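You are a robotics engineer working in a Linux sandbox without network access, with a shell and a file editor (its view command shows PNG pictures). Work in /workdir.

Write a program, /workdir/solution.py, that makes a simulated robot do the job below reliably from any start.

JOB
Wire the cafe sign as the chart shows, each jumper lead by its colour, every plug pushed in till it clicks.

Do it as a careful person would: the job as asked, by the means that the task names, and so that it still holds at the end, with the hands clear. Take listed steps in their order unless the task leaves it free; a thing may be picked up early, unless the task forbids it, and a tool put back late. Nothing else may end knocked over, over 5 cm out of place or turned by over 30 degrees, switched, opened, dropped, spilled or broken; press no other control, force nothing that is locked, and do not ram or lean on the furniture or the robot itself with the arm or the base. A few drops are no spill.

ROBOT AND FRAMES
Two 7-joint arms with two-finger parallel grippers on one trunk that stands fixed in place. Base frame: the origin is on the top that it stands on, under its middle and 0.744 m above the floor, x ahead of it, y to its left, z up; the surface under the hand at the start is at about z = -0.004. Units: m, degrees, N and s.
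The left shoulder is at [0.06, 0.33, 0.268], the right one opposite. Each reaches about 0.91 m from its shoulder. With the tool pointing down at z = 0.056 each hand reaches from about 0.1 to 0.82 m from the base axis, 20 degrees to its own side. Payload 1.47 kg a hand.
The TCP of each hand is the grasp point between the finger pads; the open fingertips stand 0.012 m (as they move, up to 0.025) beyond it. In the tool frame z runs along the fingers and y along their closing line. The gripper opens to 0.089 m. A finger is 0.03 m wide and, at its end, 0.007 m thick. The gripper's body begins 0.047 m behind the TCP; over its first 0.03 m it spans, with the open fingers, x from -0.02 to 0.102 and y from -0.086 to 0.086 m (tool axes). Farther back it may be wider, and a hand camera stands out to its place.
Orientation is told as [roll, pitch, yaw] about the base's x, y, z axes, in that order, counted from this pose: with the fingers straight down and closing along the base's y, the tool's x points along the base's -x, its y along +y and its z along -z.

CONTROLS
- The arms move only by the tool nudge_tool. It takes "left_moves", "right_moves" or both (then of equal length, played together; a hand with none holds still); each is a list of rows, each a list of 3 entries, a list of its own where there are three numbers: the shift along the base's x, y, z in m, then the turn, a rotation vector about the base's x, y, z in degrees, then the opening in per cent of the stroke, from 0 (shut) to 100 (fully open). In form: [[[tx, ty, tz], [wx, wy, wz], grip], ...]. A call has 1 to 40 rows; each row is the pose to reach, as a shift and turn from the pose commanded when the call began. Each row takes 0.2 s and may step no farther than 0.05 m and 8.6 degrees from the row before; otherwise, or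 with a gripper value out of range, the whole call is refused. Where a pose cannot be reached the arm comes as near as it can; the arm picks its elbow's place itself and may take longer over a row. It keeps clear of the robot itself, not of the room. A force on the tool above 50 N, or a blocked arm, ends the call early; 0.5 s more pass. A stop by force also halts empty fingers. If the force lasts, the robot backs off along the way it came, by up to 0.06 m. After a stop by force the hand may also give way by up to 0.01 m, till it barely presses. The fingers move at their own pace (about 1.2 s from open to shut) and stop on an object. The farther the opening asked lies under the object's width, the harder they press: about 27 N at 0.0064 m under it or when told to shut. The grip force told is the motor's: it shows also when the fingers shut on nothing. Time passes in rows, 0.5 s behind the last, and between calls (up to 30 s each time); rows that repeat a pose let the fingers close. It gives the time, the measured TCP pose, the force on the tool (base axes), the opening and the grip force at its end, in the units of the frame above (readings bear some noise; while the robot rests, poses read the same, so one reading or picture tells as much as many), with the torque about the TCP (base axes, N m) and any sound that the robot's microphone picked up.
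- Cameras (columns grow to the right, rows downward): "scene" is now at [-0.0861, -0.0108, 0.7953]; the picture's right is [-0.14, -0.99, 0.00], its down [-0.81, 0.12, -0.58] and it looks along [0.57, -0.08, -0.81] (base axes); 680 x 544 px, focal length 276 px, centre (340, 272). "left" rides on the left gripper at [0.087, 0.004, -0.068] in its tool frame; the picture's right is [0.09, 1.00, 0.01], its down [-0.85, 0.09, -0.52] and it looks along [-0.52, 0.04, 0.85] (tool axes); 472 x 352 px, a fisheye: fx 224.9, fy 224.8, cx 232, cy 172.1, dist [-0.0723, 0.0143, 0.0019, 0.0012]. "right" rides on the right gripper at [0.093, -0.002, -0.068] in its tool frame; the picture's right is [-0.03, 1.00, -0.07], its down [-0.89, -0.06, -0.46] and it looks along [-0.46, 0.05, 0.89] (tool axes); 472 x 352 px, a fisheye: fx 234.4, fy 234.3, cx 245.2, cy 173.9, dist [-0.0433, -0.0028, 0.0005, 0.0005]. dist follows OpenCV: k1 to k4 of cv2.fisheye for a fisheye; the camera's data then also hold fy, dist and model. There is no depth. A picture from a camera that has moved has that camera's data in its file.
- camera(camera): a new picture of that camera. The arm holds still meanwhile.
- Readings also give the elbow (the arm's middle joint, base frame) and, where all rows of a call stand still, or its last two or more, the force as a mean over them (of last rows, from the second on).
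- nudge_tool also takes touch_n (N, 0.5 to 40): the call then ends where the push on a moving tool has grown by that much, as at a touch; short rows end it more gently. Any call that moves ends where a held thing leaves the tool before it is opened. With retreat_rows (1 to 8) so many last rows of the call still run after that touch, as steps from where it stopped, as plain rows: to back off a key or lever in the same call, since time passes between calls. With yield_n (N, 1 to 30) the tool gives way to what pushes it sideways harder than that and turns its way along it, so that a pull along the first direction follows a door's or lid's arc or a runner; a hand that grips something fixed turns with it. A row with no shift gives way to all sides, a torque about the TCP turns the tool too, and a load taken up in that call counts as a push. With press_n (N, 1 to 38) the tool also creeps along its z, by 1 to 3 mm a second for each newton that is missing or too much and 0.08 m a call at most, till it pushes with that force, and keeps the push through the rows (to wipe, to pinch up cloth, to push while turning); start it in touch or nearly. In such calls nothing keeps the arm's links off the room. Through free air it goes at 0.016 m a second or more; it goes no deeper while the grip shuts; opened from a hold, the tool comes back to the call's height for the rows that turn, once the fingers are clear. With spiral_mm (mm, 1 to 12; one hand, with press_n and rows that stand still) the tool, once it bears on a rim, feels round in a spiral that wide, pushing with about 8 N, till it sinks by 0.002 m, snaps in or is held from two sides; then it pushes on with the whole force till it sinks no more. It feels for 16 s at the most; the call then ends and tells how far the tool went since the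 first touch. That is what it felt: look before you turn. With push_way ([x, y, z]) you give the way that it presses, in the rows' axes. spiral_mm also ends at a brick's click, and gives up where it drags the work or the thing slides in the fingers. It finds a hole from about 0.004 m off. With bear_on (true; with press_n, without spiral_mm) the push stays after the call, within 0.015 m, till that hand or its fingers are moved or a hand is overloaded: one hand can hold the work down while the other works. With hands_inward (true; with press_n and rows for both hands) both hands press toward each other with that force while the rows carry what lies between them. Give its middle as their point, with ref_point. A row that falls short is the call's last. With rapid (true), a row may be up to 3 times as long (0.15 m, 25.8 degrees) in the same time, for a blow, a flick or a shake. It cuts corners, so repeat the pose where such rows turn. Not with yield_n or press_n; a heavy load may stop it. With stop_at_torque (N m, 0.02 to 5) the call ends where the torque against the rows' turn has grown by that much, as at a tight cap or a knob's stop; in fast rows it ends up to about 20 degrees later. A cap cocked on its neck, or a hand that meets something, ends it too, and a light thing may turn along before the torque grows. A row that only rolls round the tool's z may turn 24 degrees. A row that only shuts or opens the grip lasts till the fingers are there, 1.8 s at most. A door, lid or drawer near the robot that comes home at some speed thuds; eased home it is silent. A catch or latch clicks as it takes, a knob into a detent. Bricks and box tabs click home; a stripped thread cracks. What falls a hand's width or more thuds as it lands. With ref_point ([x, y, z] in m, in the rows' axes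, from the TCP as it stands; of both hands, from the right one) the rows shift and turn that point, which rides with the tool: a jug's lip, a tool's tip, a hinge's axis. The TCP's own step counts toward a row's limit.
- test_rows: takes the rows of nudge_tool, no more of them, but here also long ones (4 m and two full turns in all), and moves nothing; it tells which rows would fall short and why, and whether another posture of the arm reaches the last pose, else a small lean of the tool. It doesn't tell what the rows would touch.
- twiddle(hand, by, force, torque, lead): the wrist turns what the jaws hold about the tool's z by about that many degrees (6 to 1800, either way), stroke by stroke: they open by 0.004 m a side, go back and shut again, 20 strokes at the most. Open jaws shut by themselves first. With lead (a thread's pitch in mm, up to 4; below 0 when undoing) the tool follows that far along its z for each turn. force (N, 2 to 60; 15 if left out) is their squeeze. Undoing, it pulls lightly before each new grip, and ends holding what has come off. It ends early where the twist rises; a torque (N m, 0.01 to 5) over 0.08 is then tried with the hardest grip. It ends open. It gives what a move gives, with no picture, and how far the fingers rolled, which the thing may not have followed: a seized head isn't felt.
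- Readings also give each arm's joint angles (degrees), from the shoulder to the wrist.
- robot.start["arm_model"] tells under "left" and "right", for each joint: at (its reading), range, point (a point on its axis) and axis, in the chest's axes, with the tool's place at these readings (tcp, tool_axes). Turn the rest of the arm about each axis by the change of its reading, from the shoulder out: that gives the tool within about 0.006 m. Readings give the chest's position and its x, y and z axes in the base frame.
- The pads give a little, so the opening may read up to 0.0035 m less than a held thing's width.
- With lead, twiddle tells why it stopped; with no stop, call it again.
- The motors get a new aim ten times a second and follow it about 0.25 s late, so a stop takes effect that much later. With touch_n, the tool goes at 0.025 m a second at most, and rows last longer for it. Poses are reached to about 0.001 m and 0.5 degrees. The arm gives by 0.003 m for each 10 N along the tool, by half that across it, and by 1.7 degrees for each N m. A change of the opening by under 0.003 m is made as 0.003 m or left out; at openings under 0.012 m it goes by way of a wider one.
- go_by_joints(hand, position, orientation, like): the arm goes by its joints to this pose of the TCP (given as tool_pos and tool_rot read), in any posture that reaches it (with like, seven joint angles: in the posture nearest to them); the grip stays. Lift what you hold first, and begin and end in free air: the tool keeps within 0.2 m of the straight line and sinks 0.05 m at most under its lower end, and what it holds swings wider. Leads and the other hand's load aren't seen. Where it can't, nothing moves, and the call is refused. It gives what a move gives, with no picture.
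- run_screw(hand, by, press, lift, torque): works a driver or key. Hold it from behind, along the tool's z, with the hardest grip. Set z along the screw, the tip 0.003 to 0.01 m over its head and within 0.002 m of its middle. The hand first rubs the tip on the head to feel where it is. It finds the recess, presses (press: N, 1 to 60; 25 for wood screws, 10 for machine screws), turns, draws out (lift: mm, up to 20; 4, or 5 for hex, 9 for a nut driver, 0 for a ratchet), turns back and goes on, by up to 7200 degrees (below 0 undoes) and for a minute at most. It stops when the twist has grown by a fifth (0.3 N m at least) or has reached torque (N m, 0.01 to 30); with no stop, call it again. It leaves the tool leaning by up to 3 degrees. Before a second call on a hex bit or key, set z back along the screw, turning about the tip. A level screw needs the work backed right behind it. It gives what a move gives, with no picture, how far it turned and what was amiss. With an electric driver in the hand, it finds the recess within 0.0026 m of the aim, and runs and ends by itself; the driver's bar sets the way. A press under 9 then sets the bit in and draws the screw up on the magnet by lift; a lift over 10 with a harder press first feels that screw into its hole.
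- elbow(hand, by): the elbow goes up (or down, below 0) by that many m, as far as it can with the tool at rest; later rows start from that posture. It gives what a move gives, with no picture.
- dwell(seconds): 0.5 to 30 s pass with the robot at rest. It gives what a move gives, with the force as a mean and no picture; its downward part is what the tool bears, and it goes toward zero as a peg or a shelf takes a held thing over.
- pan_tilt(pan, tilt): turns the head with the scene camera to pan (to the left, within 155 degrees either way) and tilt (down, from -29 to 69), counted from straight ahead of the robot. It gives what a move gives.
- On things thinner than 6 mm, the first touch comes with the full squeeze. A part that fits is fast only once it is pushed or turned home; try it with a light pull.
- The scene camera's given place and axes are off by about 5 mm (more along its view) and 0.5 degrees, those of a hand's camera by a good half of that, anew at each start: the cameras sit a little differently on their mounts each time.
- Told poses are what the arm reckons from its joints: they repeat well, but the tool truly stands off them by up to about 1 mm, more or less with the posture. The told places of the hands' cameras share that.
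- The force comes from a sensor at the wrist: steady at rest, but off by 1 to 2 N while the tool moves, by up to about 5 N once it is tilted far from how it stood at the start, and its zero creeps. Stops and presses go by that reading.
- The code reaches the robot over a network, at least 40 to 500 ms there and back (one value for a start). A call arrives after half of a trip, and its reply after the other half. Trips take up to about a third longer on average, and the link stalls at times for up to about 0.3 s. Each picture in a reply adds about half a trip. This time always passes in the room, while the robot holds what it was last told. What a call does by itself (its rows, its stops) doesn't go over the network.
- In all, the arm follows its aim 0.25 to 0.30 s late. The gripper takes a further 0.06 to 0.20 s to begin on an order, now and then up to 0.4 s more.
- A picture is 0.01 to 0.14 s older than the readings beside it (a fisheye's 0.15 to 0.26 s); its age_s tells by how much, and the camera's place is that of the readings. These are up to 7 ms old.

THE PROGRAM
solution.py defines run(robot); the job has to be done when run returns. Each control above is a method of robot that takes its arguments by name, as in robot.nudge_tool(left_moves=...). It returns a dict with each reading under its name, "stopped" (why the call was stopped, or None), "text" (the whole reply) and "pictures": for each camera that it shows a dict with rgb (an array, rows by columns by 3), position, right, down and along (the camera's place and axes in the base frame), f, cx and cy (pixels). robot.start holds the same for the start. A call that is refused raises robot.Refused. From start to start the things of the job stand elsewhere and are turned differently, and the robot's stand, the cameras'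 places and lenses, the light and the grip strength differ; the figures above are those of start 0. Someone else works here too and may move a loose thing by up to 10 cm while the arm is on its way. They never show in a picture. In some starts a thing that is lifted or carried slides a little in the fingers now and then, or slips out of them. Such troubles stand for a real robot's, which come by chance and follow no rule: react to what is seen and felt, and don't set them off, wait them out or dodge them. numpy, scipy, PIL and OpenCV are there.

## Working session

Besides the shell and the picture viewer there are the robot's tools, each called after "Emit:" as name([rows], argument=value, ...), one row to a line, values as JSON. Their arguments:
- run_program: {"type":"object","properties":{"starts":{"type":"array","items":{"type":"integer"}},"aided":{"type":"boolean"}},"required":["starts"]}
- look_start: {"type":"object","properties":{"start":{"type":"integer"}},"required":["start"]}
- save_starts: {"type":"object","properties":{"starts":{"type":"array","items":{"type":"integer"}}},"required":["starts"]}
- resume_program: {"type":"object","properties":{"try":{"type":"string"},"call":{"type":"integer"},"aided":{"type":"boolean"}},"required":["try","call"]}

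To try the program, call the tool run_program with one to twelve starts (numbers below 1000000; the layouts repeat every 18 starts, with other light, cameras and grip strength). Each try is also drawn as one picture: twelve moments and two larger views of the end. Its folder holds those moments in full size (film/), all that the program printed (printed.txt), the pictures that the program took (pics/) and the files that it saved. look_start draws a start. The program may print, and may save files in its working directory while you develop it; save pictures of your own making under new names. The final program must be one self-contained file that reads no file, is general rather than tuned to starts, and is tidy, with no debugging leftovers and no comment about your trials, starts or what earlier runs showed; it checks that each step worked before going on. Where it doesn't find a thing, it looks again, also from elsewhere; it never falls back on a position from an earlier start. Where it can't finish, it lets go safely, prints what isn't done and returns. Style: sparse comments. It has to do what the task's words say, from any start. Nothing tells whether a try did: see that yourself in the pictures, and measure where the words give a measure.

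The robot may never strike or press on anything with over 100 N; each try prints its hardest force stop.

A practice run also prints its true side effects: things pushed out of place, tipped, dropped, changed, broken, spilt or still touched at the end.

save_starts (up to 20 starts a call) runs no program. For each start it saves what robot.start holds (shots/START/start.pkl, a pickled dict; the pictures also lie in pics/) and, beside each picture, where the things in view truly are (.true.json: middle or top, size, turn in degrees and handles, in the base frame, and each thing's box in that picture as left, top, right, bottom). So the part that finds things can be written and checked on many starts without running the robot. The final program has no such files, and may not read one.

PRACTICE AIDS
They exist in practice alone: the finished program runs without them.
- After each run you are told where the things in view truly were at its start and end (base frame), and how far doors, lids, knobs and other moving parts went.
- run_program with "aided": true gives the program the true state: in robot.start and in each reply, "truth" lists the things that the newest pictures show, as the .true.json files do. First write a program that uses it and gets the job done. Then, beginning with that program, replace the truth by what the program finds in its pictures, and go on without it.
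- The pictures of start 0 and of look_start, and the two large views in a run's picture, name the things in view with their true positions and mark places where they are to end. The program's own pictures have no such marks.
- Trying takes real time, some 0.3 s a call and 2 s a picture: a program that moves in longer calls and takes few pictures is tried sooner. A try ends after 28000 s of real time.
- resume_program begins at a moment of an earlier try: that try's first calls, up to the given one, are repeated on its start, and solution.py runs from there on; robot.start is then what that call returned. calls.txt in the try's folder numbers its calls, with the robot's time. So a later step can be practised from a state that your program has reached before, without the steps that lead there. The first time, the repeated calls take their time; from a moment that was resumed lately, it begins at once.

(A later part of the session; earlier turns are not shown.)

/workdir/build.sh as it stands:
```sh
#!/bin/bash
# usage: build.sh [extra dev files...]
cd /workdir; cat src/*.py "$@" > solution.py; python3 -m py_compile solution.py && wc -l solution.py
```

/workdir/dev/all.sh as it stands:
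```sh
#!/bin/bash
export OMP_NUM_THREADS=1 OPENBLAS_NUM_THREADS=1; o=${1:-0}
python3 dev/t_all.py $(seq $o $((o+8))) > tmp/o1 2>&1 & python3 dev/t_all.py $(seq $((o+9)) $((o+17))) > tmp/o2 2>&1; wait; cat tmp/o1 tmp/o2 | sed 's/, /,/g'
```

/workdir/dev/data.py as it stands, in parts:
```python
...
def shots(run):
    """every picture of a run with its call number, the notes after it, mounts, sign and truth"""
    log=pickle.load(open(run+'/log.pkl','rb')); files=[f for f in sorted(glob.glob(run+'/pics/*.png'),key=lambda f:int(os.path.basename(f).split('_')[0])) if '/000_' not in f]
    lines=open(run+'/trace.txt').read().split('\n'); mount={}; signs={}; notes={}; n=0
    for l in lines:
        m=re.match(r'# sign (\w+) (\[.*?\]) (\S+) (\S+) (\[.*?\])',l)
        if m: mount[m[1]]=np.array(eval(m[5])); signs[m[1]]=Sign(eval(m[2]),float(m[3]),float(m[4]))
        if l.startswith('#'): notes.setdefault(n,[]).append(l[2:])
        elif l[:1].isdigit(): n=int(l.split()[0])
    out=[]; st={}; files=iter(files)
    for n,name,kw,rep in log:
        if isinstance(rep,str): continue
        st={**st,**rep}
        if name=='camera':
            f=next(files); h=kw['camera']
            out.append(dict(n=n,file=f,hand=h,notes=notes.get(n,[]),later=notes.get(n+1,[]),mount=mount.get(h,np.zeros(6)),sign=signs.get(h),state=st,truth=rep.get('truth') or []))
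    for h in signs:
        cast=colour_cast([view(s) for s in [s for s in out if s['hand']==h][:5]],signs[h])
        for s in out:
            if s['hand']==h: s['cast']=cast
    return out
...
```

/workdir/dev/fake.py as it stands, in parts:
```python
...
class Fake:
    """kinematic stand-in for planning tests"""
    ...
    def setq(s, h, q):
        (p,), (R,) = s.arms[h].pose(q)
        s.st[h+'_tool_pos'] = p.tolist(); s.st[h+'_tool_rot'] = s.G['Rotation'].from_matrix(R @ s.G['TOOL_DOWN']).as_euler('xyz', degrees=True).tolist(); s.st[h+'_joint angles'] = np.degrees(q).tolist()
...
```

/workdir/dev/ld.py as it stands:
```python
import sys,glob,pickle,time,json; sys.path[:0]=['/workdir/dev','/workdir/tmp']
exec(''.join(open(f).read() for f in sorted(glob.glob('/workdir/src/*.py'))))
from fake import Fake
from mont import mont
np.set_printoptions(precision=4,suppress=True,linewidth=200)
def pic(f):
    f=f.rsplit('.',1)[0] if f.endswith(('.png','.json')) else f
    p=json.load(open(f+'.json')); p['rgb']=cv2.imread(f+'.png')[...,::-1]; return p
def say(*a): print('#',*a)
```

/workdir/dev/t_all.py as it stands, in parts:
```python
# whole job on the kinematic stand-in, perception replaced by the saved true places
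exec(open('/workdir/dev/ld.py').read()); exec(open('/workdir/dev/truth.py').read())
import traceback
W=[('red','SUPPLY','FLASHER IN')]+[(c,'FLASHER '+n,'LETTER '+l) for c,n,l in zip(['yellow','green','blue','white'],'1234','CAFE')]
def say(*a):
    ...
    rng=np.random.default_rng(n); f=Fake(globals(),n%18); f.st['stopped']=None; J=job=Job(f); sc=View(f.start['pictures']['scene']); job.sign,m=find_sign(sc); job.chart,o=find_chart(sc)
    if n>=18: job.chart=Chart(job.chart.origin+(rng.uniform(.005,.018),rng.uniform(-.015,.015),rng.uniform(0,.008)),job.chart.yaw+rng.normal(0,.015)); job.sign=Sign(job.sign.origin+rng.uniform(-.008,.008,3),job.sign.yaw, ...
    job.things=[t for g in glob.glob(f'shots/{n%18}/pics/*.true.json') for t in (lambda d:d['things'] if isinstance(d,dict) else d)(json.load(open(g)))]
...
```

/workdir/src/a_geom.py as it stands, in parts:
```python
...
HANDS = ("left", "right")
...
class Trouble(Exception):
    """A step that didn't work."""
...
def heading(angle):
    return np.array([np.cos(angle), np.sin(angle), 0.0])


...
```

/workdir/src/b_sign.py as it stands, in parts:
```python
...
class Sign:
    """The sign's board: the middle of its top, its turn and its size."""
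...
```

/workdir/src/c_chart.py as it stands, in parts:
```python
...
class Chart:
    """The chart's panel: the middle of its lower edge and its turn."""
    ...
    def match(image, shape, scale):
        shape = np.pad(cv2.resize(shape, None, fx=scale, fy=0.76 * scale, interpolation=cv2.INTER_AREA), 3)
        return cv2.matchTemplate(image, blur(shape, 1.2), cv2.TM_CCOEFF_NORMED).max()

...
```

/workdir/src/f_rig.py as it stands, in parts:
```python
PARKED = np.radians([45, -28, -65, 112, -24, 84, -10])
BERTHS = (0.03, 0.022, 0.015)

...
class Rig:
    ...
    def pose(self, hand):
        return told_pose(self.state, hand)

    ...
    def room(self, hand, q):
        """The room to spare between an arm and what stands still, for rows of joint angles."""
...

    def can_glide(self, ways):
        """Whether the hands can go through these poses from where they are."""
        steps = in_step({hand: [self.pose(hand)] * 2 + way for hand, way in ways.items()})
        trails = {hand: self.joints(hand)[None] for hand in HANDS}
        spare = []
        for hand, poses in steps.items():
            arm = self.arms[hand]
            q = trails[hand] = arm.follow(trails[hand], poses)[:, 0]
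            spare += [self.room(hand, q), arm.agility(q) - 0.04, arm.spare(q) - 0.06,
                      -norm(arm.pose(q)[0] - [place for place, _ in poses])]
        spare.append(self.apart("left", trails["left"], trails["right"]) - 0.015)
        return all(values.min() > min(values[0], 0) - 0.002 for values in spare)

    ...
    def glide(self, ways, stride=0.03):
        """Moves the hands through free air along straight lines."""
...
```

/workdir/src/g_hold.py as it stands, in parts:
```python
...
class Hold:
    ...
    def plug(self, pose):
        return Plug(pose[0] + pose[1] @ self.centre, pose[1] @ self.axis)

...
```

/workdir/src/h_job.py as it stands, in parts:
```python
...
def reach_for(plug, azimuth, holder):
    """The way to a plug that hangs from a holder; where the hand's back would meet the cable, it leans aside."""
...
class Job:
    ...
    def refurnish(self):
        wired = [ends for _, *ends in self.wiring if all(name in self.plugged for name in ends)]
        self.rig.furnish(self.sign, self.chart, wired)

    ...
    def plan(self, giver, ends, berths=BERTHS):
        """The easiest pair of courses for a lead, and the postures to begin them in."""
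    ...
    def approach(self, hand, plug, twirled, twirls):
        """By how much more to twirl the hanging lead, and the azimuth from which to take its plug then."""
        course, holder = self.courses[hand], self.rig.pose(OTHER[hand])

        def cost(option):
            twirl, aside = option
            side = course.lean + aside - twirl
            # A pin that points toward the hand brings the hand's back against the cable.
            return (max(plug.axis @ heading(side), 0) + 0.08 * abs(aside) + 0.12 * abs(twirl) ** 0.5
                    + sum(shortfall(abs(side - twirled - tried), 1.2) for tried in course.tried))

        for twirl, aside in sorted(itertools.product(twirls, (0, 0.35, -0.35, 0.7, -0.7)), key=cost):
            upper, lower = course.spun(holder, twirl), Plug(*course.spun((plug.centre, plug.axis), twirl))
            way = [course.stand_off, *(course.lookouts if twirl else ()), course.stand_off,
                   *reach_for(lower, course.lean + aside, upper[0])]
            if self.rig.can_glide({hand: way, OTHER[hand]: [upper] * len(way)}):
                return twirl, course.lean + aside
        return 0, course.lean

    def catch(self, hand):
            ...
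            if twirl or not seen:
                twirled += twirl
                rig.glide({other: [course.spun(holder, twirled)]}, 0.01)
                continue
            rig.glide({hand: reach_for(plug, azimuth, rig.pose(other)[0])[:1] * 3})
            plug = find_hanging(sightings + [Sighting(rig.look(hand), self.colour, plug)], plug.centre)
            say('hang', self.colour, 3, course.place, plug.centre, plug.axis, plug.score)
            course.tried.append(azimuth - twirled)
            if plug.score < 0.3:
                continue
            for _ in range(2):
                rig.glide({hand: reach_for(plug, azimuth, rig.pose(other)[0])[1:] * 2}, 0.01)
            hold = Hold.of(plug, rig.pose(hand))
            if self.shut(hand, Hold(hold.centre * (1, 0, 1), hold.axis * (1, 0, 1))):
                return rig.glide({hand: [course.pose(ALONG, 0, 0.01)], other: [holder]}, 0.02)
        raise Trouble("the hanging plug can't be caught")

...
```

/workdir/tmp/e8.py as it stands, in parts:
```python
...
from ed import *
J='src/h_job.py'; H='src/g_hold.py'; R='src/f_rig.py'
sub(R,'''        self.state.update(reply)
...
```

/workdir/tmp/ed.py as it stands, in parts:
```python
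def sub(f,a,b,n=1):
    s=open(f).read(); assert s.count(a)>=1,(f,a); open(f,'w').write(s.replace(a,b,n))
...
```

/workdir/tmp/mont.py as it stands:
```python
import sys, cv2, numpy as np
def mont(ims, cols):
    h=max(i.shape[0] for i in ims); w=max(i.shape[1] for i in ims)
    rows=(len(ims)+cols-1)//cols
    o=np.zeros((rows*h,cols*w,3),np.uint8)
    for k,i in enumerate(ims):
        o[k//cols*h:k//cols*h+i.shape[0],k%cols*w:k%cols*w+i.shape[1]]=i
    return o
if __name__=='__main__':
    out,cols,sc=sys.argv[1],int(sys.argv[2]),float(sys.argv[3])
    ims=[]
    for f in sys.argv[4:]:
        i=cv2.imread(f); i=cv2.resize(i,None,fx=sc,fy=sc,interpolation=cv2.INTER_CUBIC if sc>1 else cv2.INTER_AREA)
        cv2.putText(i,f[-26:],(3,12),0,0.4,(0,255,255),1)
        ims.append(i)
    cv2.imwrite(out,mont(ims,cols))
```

```bash
cd /workdir && python3 - <<'E'
import sys; sys.path.insert(0,'tmp')
from ed import *
f='src/f_rig.py'
sub(f,'BERTHS = (0.03, 0.022, 0.015)','BERTHS = (0.03, 0.023, 0.016)')
sub(f,'''    def can_glide(self, ways):
        """Whether the hands can go through these poses from where they are."""''','''    def can_glide(self, ways, pinch=False):
        """Whether the hands can go through these poses from where they are; at a pinch, with half the usual room."""''')
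sub(f,'''        return all(values.min() > min(values[0], 0) - 0.002 for values in spare)''','''        return all(values.min() > min(values[0], -0.4 * self.berth * pinch) - 0.002 for values in spare)''')
f='src/h_job.py'
sub(f,'''        for twirl, aside in sorted(itertools.product(twirls, (0, 0.35, -0.35, 0.7, -0.7)), key=cost):
''','''        options = sorted(itertools.product(twirls, (0, 0.35, -0.35, 0.7, -0.7)), key=cost)
        for pinch, (twirl, aside) in itertools.product((False, True), options):
''')
sub(f,'''[upper] * len(way)}):
                return twirl, course.lean + aside
        return 0, course.lean
''','''[upper] * len(way)}, pinch):
                return twirl, course.lean + aside
        raise Trouble("no room to reach the hanging plug")
''')
sub(f,'''            if plug.score < 0.3:
                continue
            for _ in range(2):
                rig.glide({hand: reach_for(plug, azimuth, rig.pose(other)[0])[1:] * 2}, 0.01)
''','''            way = {hand: reach_for(plug, azimuth, rig.pose(other)[0])[1:] * 2}
            if plug.score < 0.3 or not rig.can_glide(way, pinch=True):
                continue
            for _ in range(2):
                rig.glide(way, 0.01)
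''')
sub('dev/t_all.py',"rng.uniform(.005,.018),rng.uniform(-.015,.015),rng.uniform(0,.008)","rng.uniform(-.006,.006),rng.uniform(-.008,.008),rng.uniform(-.006,.006)")
sub('dev/t_all.py',"rng.uniform(-.008,.008,3)","rng.uniform(-.004,.004,3)")
E
time dev/all.sh 108 | sed 's/ t[-0-9][-0-9./]*//g; s/++++++ ++++++ +//'; cat src/d_plug.py src/g_hold.py
```

```text
108 0.84 0.93  | r FN[90,-150]1 g60 | l F1[90,-180]2 g44 | r F2[75,165]3 g39 | l F3[75,150]3 g43 | r F4[60,150]3 g44 18s
109 0.84 0.79  | r FN[120,-60]1 g68 | l F1[60,-150]2 g87 | r F2[60,150]3 g32 | l F3[75,150]3 g34 | r F4[60,150]3 g36 17s
110 0.87 0.90  | r FN[75,-60]1 g65 | l F1[75,-135]2 g87 | r F2[60,135]4 g24 | l F3[60,135]3 g34 | r F4[45,150]6 g49 B0.023 33s
111 0.86 0.90  | r FN[105,-60]1 g66 noside | l F1[105,-150]2 g61 | r F2[75,165]3 g43 | l F3[60,150]2 g44 | r F4[60,150]3 g44 16s
112 0.85 0.85  | r FN[105,-75]1 g66 | l F1[75,-180]2 g61 | r F2[60,150]4 g32 | l F3[60,135]3 g34 | r F4[45,135]5 g35 22s
113 0.77 0.87  | r FN[90,-60]1 g62 | l F1[75,-165]3 g75 | r F2[60,150]3 g41 | l F3[60,135]3 g31 | r F4[45,135]4 g34 22s
114 0.85 0.92  | r FN[60,-60]1 g58 | l F1[75,-135]2 g87 | r F2[75,150]3 g30 | l F3[60,150]2 g44 | r F4[45,165]3 g54 16s
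115 0.79 0.84  | r FN[75,-75]1 g68 | l F1[75,-135]2 g87 | r F2[60,135]4 g22 | l F3[60,135]3 g34 | r F4[45,150]3 g48 18s
116 0.84 0.86  | r FN[60,-135]1 g71 | l F1[60,-135]2 g89 | r F2[75,150]4 g32 | l F3[75,150]3 g34 | r F4[60,165]4 g55 18s
117 0.88 0.73  | r FN[75,-60]1 g67 noside | l F1[75,-120]2 g89 | r F2[60,150]4 g41 | l F3[75,150]3 g34 | r F4[60,150]5 g43 21s
118 0.89 0.85  | r FN[120,-60]1 g65 | l F1[90,-180]2 g44 | r F2[75,165]3 g41 | l F3[60,150]2 g44 | r F4[60,150]3 g38 18s
119 0.89 0.92  | r FN[75,-60]1 g64 | l F1[75,-135]2 g88 | r F2[60,150]4 g32 | l F3[75,150]3 g31 | r F4[60,150]3 g39 17s
120 0.78 0.74  | r FN[90,-60]1 g67 | l F1[75,-150]2 g84 | r F2[75,165]3 g42 | l F3[60,150]2 g44 | r F4[60,150]3 g42 18s
121 0.72 0.93  | r FN[105,-135]1 g57 | l F1[60,-150]2 g87 | r F2[60,150]3 g33 | l F3[60,150]2 g44 | r F4[45,150]4 g49 15s
122 0.87 0.90  | r FN[75,-135]1 g69 | l F1[75,-165]2 g75 | r F2[75,165]3 g44 | l F3[60,150]2 g44 | r F4[60,150]3 g44 15s
123 0.80 0.92  | r FN[90,-75]1 g70 | l F1[90,-180]2 g44 | r F2[75,165]3 g42 | l F3[60,150]3 g44 | r F4[60,150]3 g43 18s
124 0.88 0.80  | r FN[90,-75]1 g65 | l F1[75,120]4 g22 | r F2[60,135]4 g23 | l F3[60,135]3 g34 | r F4[60,150]4 g37 28s
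125 0.80 0.90  | r FN[105,-75]1 g72 | l F1[75,-165]2 g75 | r F2[60,150]3 g32 | l F3[60,150]2 g44 | r F4[60,150]3 g44 17s


# ---------------------------------------------------------------- the plugs

PLUG_HALF, PIN_TIP = 0.006, 0.0203
ROUNDING = 0.0015
BODY = np.array([PLUG_HALF, PLUG_HALF, 0.0113]) - ROUNDING
# Along the axis, half width, weight and whether it has the lead's colour: pin, sleeve and cable.
ROUND_PARTS = np.array([(0.0155, 0.0019, 0.6, 0), (0.0184, 0.0018, 0.6, 0), (-0.0155, 0.0033, 1, 1),
                        (-0.0194, 0.0026, 1, 1), (-0.0238, 0.0019, 0.7, 1)])
CHROMA = np.array([1, -0.5 + 0.866j, -0.5 - 0.866j], np.complex64)


class Plug:
    """The middle of a plug's body, the way its pin points and how well the pictures bear that out."""

    def __init__(self, centre, axis, flat=None, score=0.0):
        self.centre, self.axis, self.flat, self.score = np.array(centre, float), unit(axis), flat, score


def ramp(value, start, end):
    return np.clip((value - start) / (end - start), 0, 1)


def tint(rgb, colour):
    """How much each pixel looks like a lead of this colour."""
    bright = rgb.max(-1)
    chroma = rgb @ CHROMA / (bright + 10)
    if colour == "white":
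        return ramp(abs(chroma), 0.3, 0.13) * ramp(bright, 45, 130)
    share = chroma / (COLOURS[colour] @ CHROMA / max(COLOURS[colour]))
    return ramp(abs(share), 0.15, 0.85) * ramp(abs(np.angle(share)), 0.55, 0.2)


class Sighting:
    """A picture made ready to be compared with plugs of one colour."""

    def __init__(self, view, colour, due=None):
        self.view, self.layers, rgb = view, {}, blur(view.rgb, 0.5)
        if colour == "white" and due:
            # White takes on the shade and tinge of what is near it.
            rgb *= 130 / np.maximum(np.median(view.sample(np.linspace(-0.008, 0.008, 9)[:, None, None] * due.axis + due.centre), 0), 25)
        self.tint = np.float32(tint(rgb, colour))
        self.clear = np.ones_like(self.tint)

    def against(self, backdrop):
        """Tells a white plug by what differs, beyond a change of light, from the same view without it."""
        rgb = blur(self.view.rgb, 0.7)
        change = np.log((rgb + 25) / (blur(backdrop.rgb, 0.7) + 25))
        change -= np.median(change[rgb.min(-1) > 40], 0)
        for reach in (0.2, 0.1):
            alike = np.exp(-(norm(change)[..., None] / reach) ** 2) * np.ones_like(change)
            change -= blur(alike * change, 7) / (blur(alike, 7) + 0.03)
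        differs = ndimage.grey_closing(ramp(norm(change), 0.08, 0.2), 3)
        self.tint = np.float32(differs * tint(1.6 * (0.6 * rgb + 0.4 * rgb.mean(-1, keepdims=True)), "white"))
        return self

    def past_fingers(self, pose, opening):
        """Leaves out what the nearer finger of a tool in this pose hides."""
        place, axes = pose
        side = np.sign((self.view.eye - place) @ axes[:, 1])
        corners = itertools.product((-0.016, 0.016), side * (opening / 2 + np.array([0, 0.008])), (-0.02, 0.026))
        pixels = self.view.pixel(place + np.array(list(corners)) @ axes.T)
        self.clear = blur(cv2.fillConvexPoly(self.clear, cv2.convexHull(np.int32(pixels.round())), 0.0), 1)
        return self

    def layer(self, width):
        if width not in self.layers:
            level = np.sqrt(blur(self.view.rgb, 0.55 * width) + 10) / 6
            chroma = 1.5 * (level @ CHROMA)
            self.layers[width] = np.float32(np.dstack([level.mean(-1), chroma.real, chroma.imag, blur(self.tint, 0.45 * width)]))
        return self.layers[width]

    def outline(self, centres, frames):
        """Points round the plugs as the camera sees them, with their outward normals, weights and colouring."""
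        normals = np.cross(unit(centres - self.view.eye)[:, None], frames)
        lengths, normals = norm(normals), unit(normals)
        flanks = np.sign(np.round(normals @ np.swapaxes(frames, 1, 2), 6)) * BODY @ frames + ROUNDING * normals
        axis, across = frames[:, 2], normals[:, 2]
        parts = [(PIN_TIP * axis, axis, 0.6 * lengths[:, 2], 0)]
        for side in (1, -1):
            parts += [(side * flanks[:, 2] + t * axis, side * across, lengths[:, 2], 1) for t in np.linspace(-0.008, 0.008, 5)]
            parts += [(t * axis + side * r * across, side * across, weight * lengths[:, 2], dyed) for t, r, weight, dyed in ROUND_PARTS]
            for i, t in itertools.product((0, 1), (-0.0042, 0, 0.0042)):
                point = side * flanks[:, i] + t * frames[:, i]
                free = ramp(abs(dot(point, across)) + 0.0025 * (dot(point, axis) > 0), 0.002, 0.005)
                parts.append((point, side * normals[:, i], lengths[:, i] * free, 1))
        points, normals, weights, dyed = zip(*parts)
        return centres[:, None] + np.stack(points, 1), np.stack(normals, 1), np.stack(weights, 1), np.array(dyed), across

    def score(self, centres, frames, slack):
        """How well plugs in these poses match, give or take the slack."""
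        points, normals, weights, dyed, across = self.outline(centres, frames)
        pixel = norm(centres[0] - self.view.eye) / self.view.focal[0]
        width = max(round(slack / pixel), 1)
        layer, step = self.layer(width), max(slack, 0.9 * pixel) * normals
        jump = self.view.sample(points - step, layer) - self.view.sample(points + step, layer)
        edge = dot(jump[..., :3], jump[..., :3]) ** 0.75
        shown = weights * self.view.sample(points, self.clear)
        rim = dot(shown, 0.7 * edge / (edge + 0.05) + 0.8 * dyed * jump[..., 3]) / (0.8 * shown + 0.2 * weights).sum(1)
        spots = np.array(list(itertools.product((-0.0075, -0.0025, 0.0025, 0.0075), (-0.003, 0.003))))
        spots = centres[:, None] + spots @ np.stack([frames[:, 2], across], 1)
        face, shown = self.view.sample(spots, layer), self.view.sample(spots, self.clear)
        rough = (norm(face[:, 2:, :3] - face[:, :-2, :3]) * shown[:, 2:] * shown[:, :-2]).mean(1)
        dye = dot(face[..., 3], shown) / (shown.sum(1) + 0.1)
        return (rim - 1.5 * rough) * ramp(dye, 0.1, 0.45) * self.view.sees(centres, 8)


def agreement(sightings, centres, frames, slack, doubt):
    """How well plugs in these poses match the pictures; doubt tells how unlikely poses are in themselves."""
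    parts = zip(*(np.array_split(values, 1 + len(values) // 4000) for values in (centres, frames)))
    return np.concatenate([np.mean([s.score(*part, slack) for s in sightings], 0) - doubt(*part) for part in parts])


def plug_frames(axes, flats):
    """Rows of two side normals and the axis."""
    flats = unit(flats - axes * dot(flats, axes)[..., None])
    return np.stack([flats, np.cross(axes, flats), axes], -2)


def fit_plug(sightings, centre, frame, doubt, rounds=14):
    """The best matching plug near this pose."""
    random = np.random.default_rng(0)
    mean, spread = np.zeros(6), np.diag([0.0025] * 3 + [0.16, 0.16, 0.45]) ** 2
    for slack in 0.002 * 0.8 ** np.arange(rounds):
        tries = random.multivariate_normal(mean, spread, 260)
        tries[0] = mean
        centres = centre + tries[:, :3]
        frames = turn(-tries[:, 3:] * UP) @ turn(-tries[:, 3:] * (1, 1, 0)) @ frame
        scores = agreement(sightings, centres, frames, slack, doubt)
        best = tries[np.argsort(-scores)[:26]]
        spread = 0.3 * spread + 0.7 * (best - mean).T @ (best - mean) / len(best)
        mean = best.mean(0)
    return Plug(centres[0], frames[0, 2], frames[0, 0], scores[0])


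def find_plugs(sightings, places, frames, doubt, most):
    """The plugs that match best near any of these places in any of these attitudes."""
    centres, frames = np.repeat(places, len(frames), 0), np.tile(frames, (len(places), 1, 1))
    scores = agreement(sightings, centres, frames, 0.0028, doubt)
    plugs = []
    for _ in range(most):
        k = scores.argmax()
        plugs.append(fit_plug(sightings, centres[k], frames[k], doubt))
        scores[(norm(centres - centres[k]) < 0.012) & (frames[:, 2] @ frames[k, 2] > 0.5)] = -np.inf
    plugs.sort(key=lambda plug: -plug.score)
    return [plug for k, plug in enumerate(plugs) if all(norm(plug.centre - other.centre) > 0.012 for other in plugs[:k])]


def find_hanging(sightings, place):
    steps = np.arange(-11, 12) * 0.004
    places = np.array([p for p in itertools.product(steps, steps, steps[4:-4]) if norm(p) < 0.045]) + place
    axes = unit([slant * heading(angle) - UP for slant, gap in ((0, 360), (0.27, 60), (0.65, 45)) for angle in np.radians(range(0, 360, gap))])

    def doubt(centres, frames):
        return 0.03 * (norm(centres - place) / 0.04) ** 2 + 0.1 * (1 + frames[:, 2, 2])

    return find_plugs(sightings, places, plug_frames(axes, heading(0.4)), doubt, 5)[0]


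def find_lying(sighting, backdrop, place, reach, ground, screens):
    """The plugs within reach of a place that no screen hides and that aren't just the backdrop's print.

    ground gives the height of what lies under points."""
    view, steps = sighting.view, np.arange(-reach, reach, 0.003)
    grid = lattice(place, *np.eye(3)[:2], steps, steps)
    grid[..., 2] = ground(grid) + PLUG_HALF
    dye = view.sample(grid, sighting.tint) * view.sees(grid, 8)
    edges = ndimage.gaussian_gradient_magnitude(view.sample(grid), (0.5, 0.5, 0)).max(-1)
    places = grid[(blur(dye, 0.9) > 0.3) & (ndimage.maximum_filter(edges, 5) > 4)]
    for screen in screens:
        places = places[box_distance(np.linspace(places, view.eye, 30), screen).min(0) > 0.003]
    if not len(places):
        return []
    printed = blur(ndimage.maximum_filter(ramp(backdrop.tint, 0.3, 0.7), 7), 3)

    def doubt(centres, frames):
        height = centres[:, 2] - ground(centres) - PLUG_HALF
        uneven = (height / 0.001) ** 2 + (frames[:, 2, 2] / 0.08) ** 2 + (frames[:, :2, 2].prod(1) / 0.3) ** 2
        behind = centres + (centres - view.eye) * PLUG_HALF / (view.eye[2] - centres[:, 2:])
        return 0.03 * np.log1p(uneven) + backdrop.view.sample(behind[:, None], printed)[:, 0]

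    axes = np.array([heading(angle) for angle in np.radians(range(0, 360, 15))])
    return find_plugs([sighting], places, plug_frames(axes, UP), doubt, 8)


def find_held(sightings, due, across):
    """The plug that is due between the fingers; their own camera alone doesn't tell how far off it is."""
    frame = plug_frames(due.axis, across)
    firm, steady = (1, 1) if len(sightings) > 1 else (30, 5)

    def doubt(centres, frames):
        off = np.hstack([(centres - due.centre) @ frame.T, frames[:, 2] @ frame[:2].T]) / (0.0015, 0.005, 0.006, 0.05, 0.1)
        return 0.02 * (dot(off ** 2, (1, 0, steady, 0.1, 0.1)) + dot(np.log1p(off ** 2), (0, 2 * firm, 0, 2, firm)))

    places = lattice(due.centre, frame[1], frame[2], np.arange(-13, 14) * 0.002, np.arange(-7, 8) * 0.002).reshape(-1, 3)
    frames = np.array([turn((0, 0, roll)) @ turn((pitch, 0, 0)) @ frame for roll in (0, 0.78) for pitch in (-0.3, 0, 0.3)])
    fits = [fit_plug(sightings, due.centre, start, doubt) for start in frames[1::3]]
    return max(fits + find_plugs(sightings, places, frames, doubt, 2), key=lambda plug: plug.score)


def footholds(view, plug):
    """Where the open fingers may come down, ahead and aside of a lying plug, each after how crowded it is there."""
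    steps = np.arange(-52, 53) / 1000
    patch = view.sample(lattice(plug.centre, plug.axis, np.cross(UP, plug.axis), steps, steps))
    floor = np.median(patch[:, abs(steps) < 0.022], (0, 1))
    odd = ramp(norm(patch - floor) / (norm(floor) + 100), 0.125, 0.25) * (abs(steps) > 0.0125)
    options, spread = [], []
    for ahead, aside in itertools.product(np.arange(-7, 8) * 0.005, np.arange(-2, 3) * 0.003):
        under = odd[abs(steps - ahead) < 0.0165][:, abs(steps - aside) < 0.0225]
        outward = [np.maximum.accumulate(half, 1) for half in (under[:, 22:], under[:, 22::-1])]
        options.append((2 * np.mean(outward) + 2.5 * abs(ahead) + 5 * abs(aside), ahead, aside))
    for option in sorted(options):
        if all(abs(option[1] - ahead) / 0.014 + abs(option[2] - aside) / 0.007 > 1 for _, ahead, aside in spread):
            spread.append(option)
    return spread[:7]


# ---------------------------------------------------------------- holding and plugging

class Hold:
    """A plug's seat between the fingertips: its middle and its axis in the tool's frame."""

    def __init__(self, centre, axis):
        self.centre, self.axis = np.array(centre, float), unit(axis)
        self.upright, self.failed = -np.arctan2(axis[0], axis[2]), False

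    @classmethod
    def of(cls, plug, pose):
        return cls((plug.centre - pose[0]) @ pose[1], plug.axis @ pose[1])

    def around(self, plug, azimuth, off=0.0):
        """The tool's pose that gives this hold of the plug, shifted by off."""
        axes = tool_axes(azimuth, self.upright)
        normal = np.cross(axes @ self.axis, plug.axis)
        axes = turn(unit(normal) * np.arctan2(norm(normal), plug.axis @ axes @ self.axis)) @ axes
        return plug.centre + off - axes @ self.centre, axes

    def pose(self, centre, azimuth, tilt=None):
        """The tool's pose with the plug at this place: pin down, unless the tool's tilt is given."""
        if tilt is None:
            return self.around(Plug(centre, -UP), azimuth)
        return centre - tool_axes(azimuth, tilt) @ self.centre, tool_axes(azimuth, tilt)

    def plug(self, pose):
        return Plug(pose[0] + pose[1] @ self.centre, pose[1] @ self.axis)

    def tip(self, pose):
        return pose[0] + pose[1] @ (self.centre + PIN_TIP * self.axis)

    def is_fit(self):
        """Whether the fingers have enough of the plug, and they and the camera stay off the sign when it is home."""
        corner = FINGER_CORNER - self.centre
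        return (not self.failed and 0.45 < -self.upright < 0.8 and corner @ self.axis < 0.0105
                and corner[0] > 0 and corner[2] > -0.005 * self.axis[2])


# The tilts that a plug which sticks in its socket is rocked to, and how hard it is pushed at each.
ROCKING = [(0, 20), (0.07, 20), (-0.07, 20), (0, 30), (0.06, 30), (0.13, 30), (-0.09, 30), (-0.03, 38), (0.05, 38)]
ENTERED = 0.0022
FINGER_CORNER = np.array([0.015, 0, 0.025])
ACROSS = Hold((0, 0, 0.0225), (1, 0, 0))
ALONG = Hold((0.0074, 0, 0.0224), (0.616, 0, 0.788))
CORNER = Hold(FINGER_CORNER, ALONG.axis)


class Funnel:
    """Where a socket's funnel-shaped mouth probably is, given the places at which the pin stuck."""

    def __init__(self, hole, lean):
        steps = np.arange(-30, 31) * 0.0003
        self.places = lattice(hole, heading(lean), heading(lean + np.pi / 2), steps, steps)
        self.levels = hole[2] + PRINT_LEVEL + steps
        spread = 1 + (steps[:, None] / 0.003) ** 2 + (steps / 0.0018) ** 2
        self.odds = spread[..., None] ** -2.5 * (1 + (steps / 0.0016) ** 2) ** -2

    def stuck_at(self, tip):
        off = norm((self.places - tip)[..., :2])[..., None]
        due = self.levels - 0.8 * np.maximum(0.003 - off, 0)
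        self.odds *= (np.exp(-0.5 * ((tip[2] - due) / 0.0003) ** 2) + 0.002) * np.interp(off, (0.0005, 0.0028), (0.05, 1))

    def aim(self):
        chance = ndimage.gaussian_filter(self.odds.sum(-1), 2)
        x, y, _ = self.places[np.unravel_index(chance.argmax(), chance.shape)]
        return np.array([x, y, self.levels[self.odds.sum((0, 1)).argmax()]])


def push_down(rig, hand, hold, level):
    """Pushes a plug down, giving way sideways, till it clicks or sticks; then takes the load off.

    Gives where the pin's tip got to, and whether that is inside a hole in a top at about this level."""
    rest, (start, axes) = rig.force(hand), rig.pose(hand)
    asked, drift = (level - 0.003 - hold.tip((start, axes))[2]) * UP, np.zeros(3)
    rig.shift(hand, asked, 0.001, rest=2)
    stage, touch = 0, -np.inf
    for _ in range(80):
        force, (place, axes) = rig.force(hand) - rest, rig.pose(hand)
        tip = hold.tip((place, axes))
        if force[2] > 2.5:
            touch = max(touch, tip[2])
        depth = max(level - tip[2], 2 * (touch - tip[2]))
        grounded = (place + axes @ FINGER_CORNER)[2] < level - 0.001
        if rig.clicked or grounded or (force[2] > 14 and depth < ENTERED):
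            break
        aside, rock = force * (1, 1, 0), np.eye(3)
        if force[2] < ROCKING[stage][1]:
            drift += 0.00004 * aside
            step = 0.00025 * aside + (norm(aside) < 3) * (drift - 0.0018 * UP)
        elif stage < (2 if depth < 2 * ENTERED else len(ROCKING) - 1):
            stage += 1
            rock = turn((ROCKING[stage][0] - ROCKING[stage - 1][0]) * axes[:, 1])
            step = tip + rock @ (place - tip) - place
        else:
            break
        goal, asked = (place + step, rock @ axes), asked + step
        if rig.nudge({hand: between([(place, axes), goal], swing=0.03) + [goal] * 2})["stopped"]:
            return tip, True
    say('push', 's' if rig.clicked else 'N', 'stage', stage, 'force', force)
    rig.shift(hand, rig.pose(hand)[0] - start - asked, 0.004, rest=2)
    return tip, depth > ENTERED
real	3m25.925s
user	6m33.129s
sys	0m1.518s
```

```bash
cd /workdir && cat > tmp/z.py <<'E'
import sys
ld=open('/workdir/dev/ld.py').read().replace("sorted(glob.glob('/workdir/src/*.py'))))","sorted(glob.glob('/workdir/src/*.py'))).replace('(0.44, 0.49)','XS').replace('0.4 * middle[1]','YF*middle[1]+Y0'))")
exec(ld)
W=[('red','SUPPLY','FLASHER IN')]+[(c,'FLASHER '+n,'LETTER '+l) for c,n,l in zip(['yellow','green','blue','white'],'1234','CAFE')]
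n=int(sys.argv[1])
f=Fake(globals(),n); job=Job(f); job.wiring=W
for h in HANDS: f.setq(h,PARKED)
job.rig.state.update(f.st)
import re
l=[l for l in open(glob.glob(f'runs/02[347]_start{5400+n}/trace.txt')[0]) if l.startswith('# sign right')][0]; m=re.match(r'# sign (\w+) (\[.*?\]) (\S+) (\S+)',l)
job.sign=Sign(eval(m[2]),float(m[3]),0.98); print(l[:70])
t={2:(0.19,0.038,89),4:(0.192,0.027,78),5:(0.19,-0.031,86),9:(0.203,0.038,99)}[n]; y=np.radians(t[2]-90)
job.chart=Chart(np.array([*t[:2],job.sign.origin[2]-0.047])+0.1*heading(y),y); job.plugged=[x for w in W[:4] for x in w[1:]]; job.refurnish()
for XS,YF,Y0 in [((x,),yf,y0) for x in (0.44,0.49,0.53) for yf,y0 in ((0.4,0),(0.4,-0.06),(0.4,0.05))]:
    print(XS,YF,Y0,end=' ')
    try: job.plan('right',W[4][1:],(0.03,))
    except Trouble as e: print(e)
E
export OMP_NUM_THREADS=1 OPENBLAS_NUM_THREADS=1; (python3 tmp/z.py 2 > tmp/o0; python3 tmp/z.py 9 >> tmp/o0) & (python3 tmp/z.py 5 > tmp/o1; python3 tmp/z.py 4 >> tmp/o1); wait; cat tmp/o0 tmp/o1 | sed "s/# plan ('FLASHER 4', 'LETTER E')//" | sed -E 's/([0-9]\.[0-9]{3})[0-9]+/\1/g'
```

```text
# sign right [0.460, 0.044, 0.043] 0.001 1.009 [-0.001, 0.003, 
(0.44,) 0.4 0  [ 45. 150.] 5.138 [0.925 2.347] 0.049 0.44 0.03
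(0.44,) 0.4 -0.06  [ 60. 150.] 5.380 [0.630 2.384] 0.035 0.44 0.03
(0.44,) 0.4 0.05  [ 60. 150.] 5.121 [0.327 2.413] 0.040 0.44 0.03
(0.49,) 0.4 0  [ 60. 150.] 5.347 [0.882  2.401] 0.042 0.49 0.03
(0.49,) 0.4 -0.06  [ 60. 150.] 5.598 [1.322 2.387] 0.040 0.49 0.03
(0.49,) 0.4 0.05 no way to the sockets
(0.53,) 0.4 0  [ 60. 150.] 5.669 [1.579 2.407] 0.044 0.53 0.03
(0.53,) 0.4 -0.06  [ 90. 150.] 7.605 [1.489  2.391] 0.022 0.53 0.03
(0.53,) 0.4 0.05  [ 60. 150.] 5.459 [1.185 2.380] 0.044 0.53 0.03
# sign right [0.443, 0.103, 0.044] 0.143 1.006 [0.000, 0.000, 0.
(0.44,) 0.4 0  [ 60. 150.] 4.499 [0.404 2.869] 0.042 0.44 0.03
(0.44,) 0.4 -0.06  [ 60. 150.] 4.612 [0.583 2.856 ] 0.041 0.44 0.03
(0.44,) 0.4 0.05 no way to the sockets
(0.49,) 0.4 0  [ 60. 150.] 4.738 [0.636 3.159] 0.044 0.49 0.03
(0.49,) 0.4 -0.06  [ 60. 150.] 4.744 [0.948 2.859] 0.044 0.49 0.03
(0.49,) 0.4 0.05 no way to the sockets
(0.53,) 0.4 0 no way to the sockets
(0.53,) 0.4 -0.06  [ 75. 150.] 5.527 [1.394 2.864] 0.034 0.53 0.03
(0.53,) 0.4 0.05 no way to the sockets
# sign right [0.459, -0.056, 0.047] -0.021 1.040 [-0.000, 0.001,
(0.44,) 0.4 0  [ 45. 135.] 3.809 [1.593 0.815] 0.031 0.44 0.03
(0.44,) 0.4 -0.06  [ 60. 135.] 3.974 [1.350 0.711] 0.029 0.44 0.03
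(0.44,) 0.4 0.05 no way to the sockets
(0.49,) 0.4 0  [ 60. 135.] 4.711 [1.229 2.636 ] 0.029 0.49 0.03
(0.49,) 0.4 -0.06  [ 90. 135.] 6.070 [1.618 0.834] 0.017 0.49 0.03
(0.49,) 0.4 0.05 no way to the sockets
(0.53,) 0.4 0 no way to the sockets
(0.53,) 0.4 -0.06 no way to the sockets
(0.53,) 0.4 0.05 no way to the sockets
# sign right [0.473, -0.018, 0.041] -0.171 1.022 [0.000, 0.000,
(0.44,) 0.4 0  [ 45. 135.] 4.770 [1.982 1.670] 0.035 0.44 0.03
(0.44,) 0.4 -0.06  [ 60. 135.] 4.880 [1.127 1.380] 0.023 0.44 0.03
(0.44,) 0.4 0.05  [  60. -165.] 10.513 [0.543 2.484] 0.056 0.44 0.03
(0.49,) 0.4 0  [ 60. 135.] 4.989 [1.059 2.401] 0.030 0.49 0.03
(0.49,) 0.4 -0.06  [ 75. 135.] 5.886 [1.464 1.398] 0.019 0.49 0.03
(0.49,) 0.4 0.05  [  60. -165.] 10.616 [0.744 2.489] 0.056 0.49 0.03
(0.53,) 0.4 0  [  60. -165.] 10.974 [1.820 2.129] 0.056 0.53 0.03
(0.53,) 0.4 -0.06  [  75. -165.] 11.386 [1.463 2.124] 0.042 0.53 0.03
(0.53,) 0.4 0.05  [  60. -165.] 10.986 [1.480 2.494] 0.056 0.53 0.03
```

```bash
cd /workdir && ./build.sh dev/hooks.py
```

```text
1797 solution.py
```

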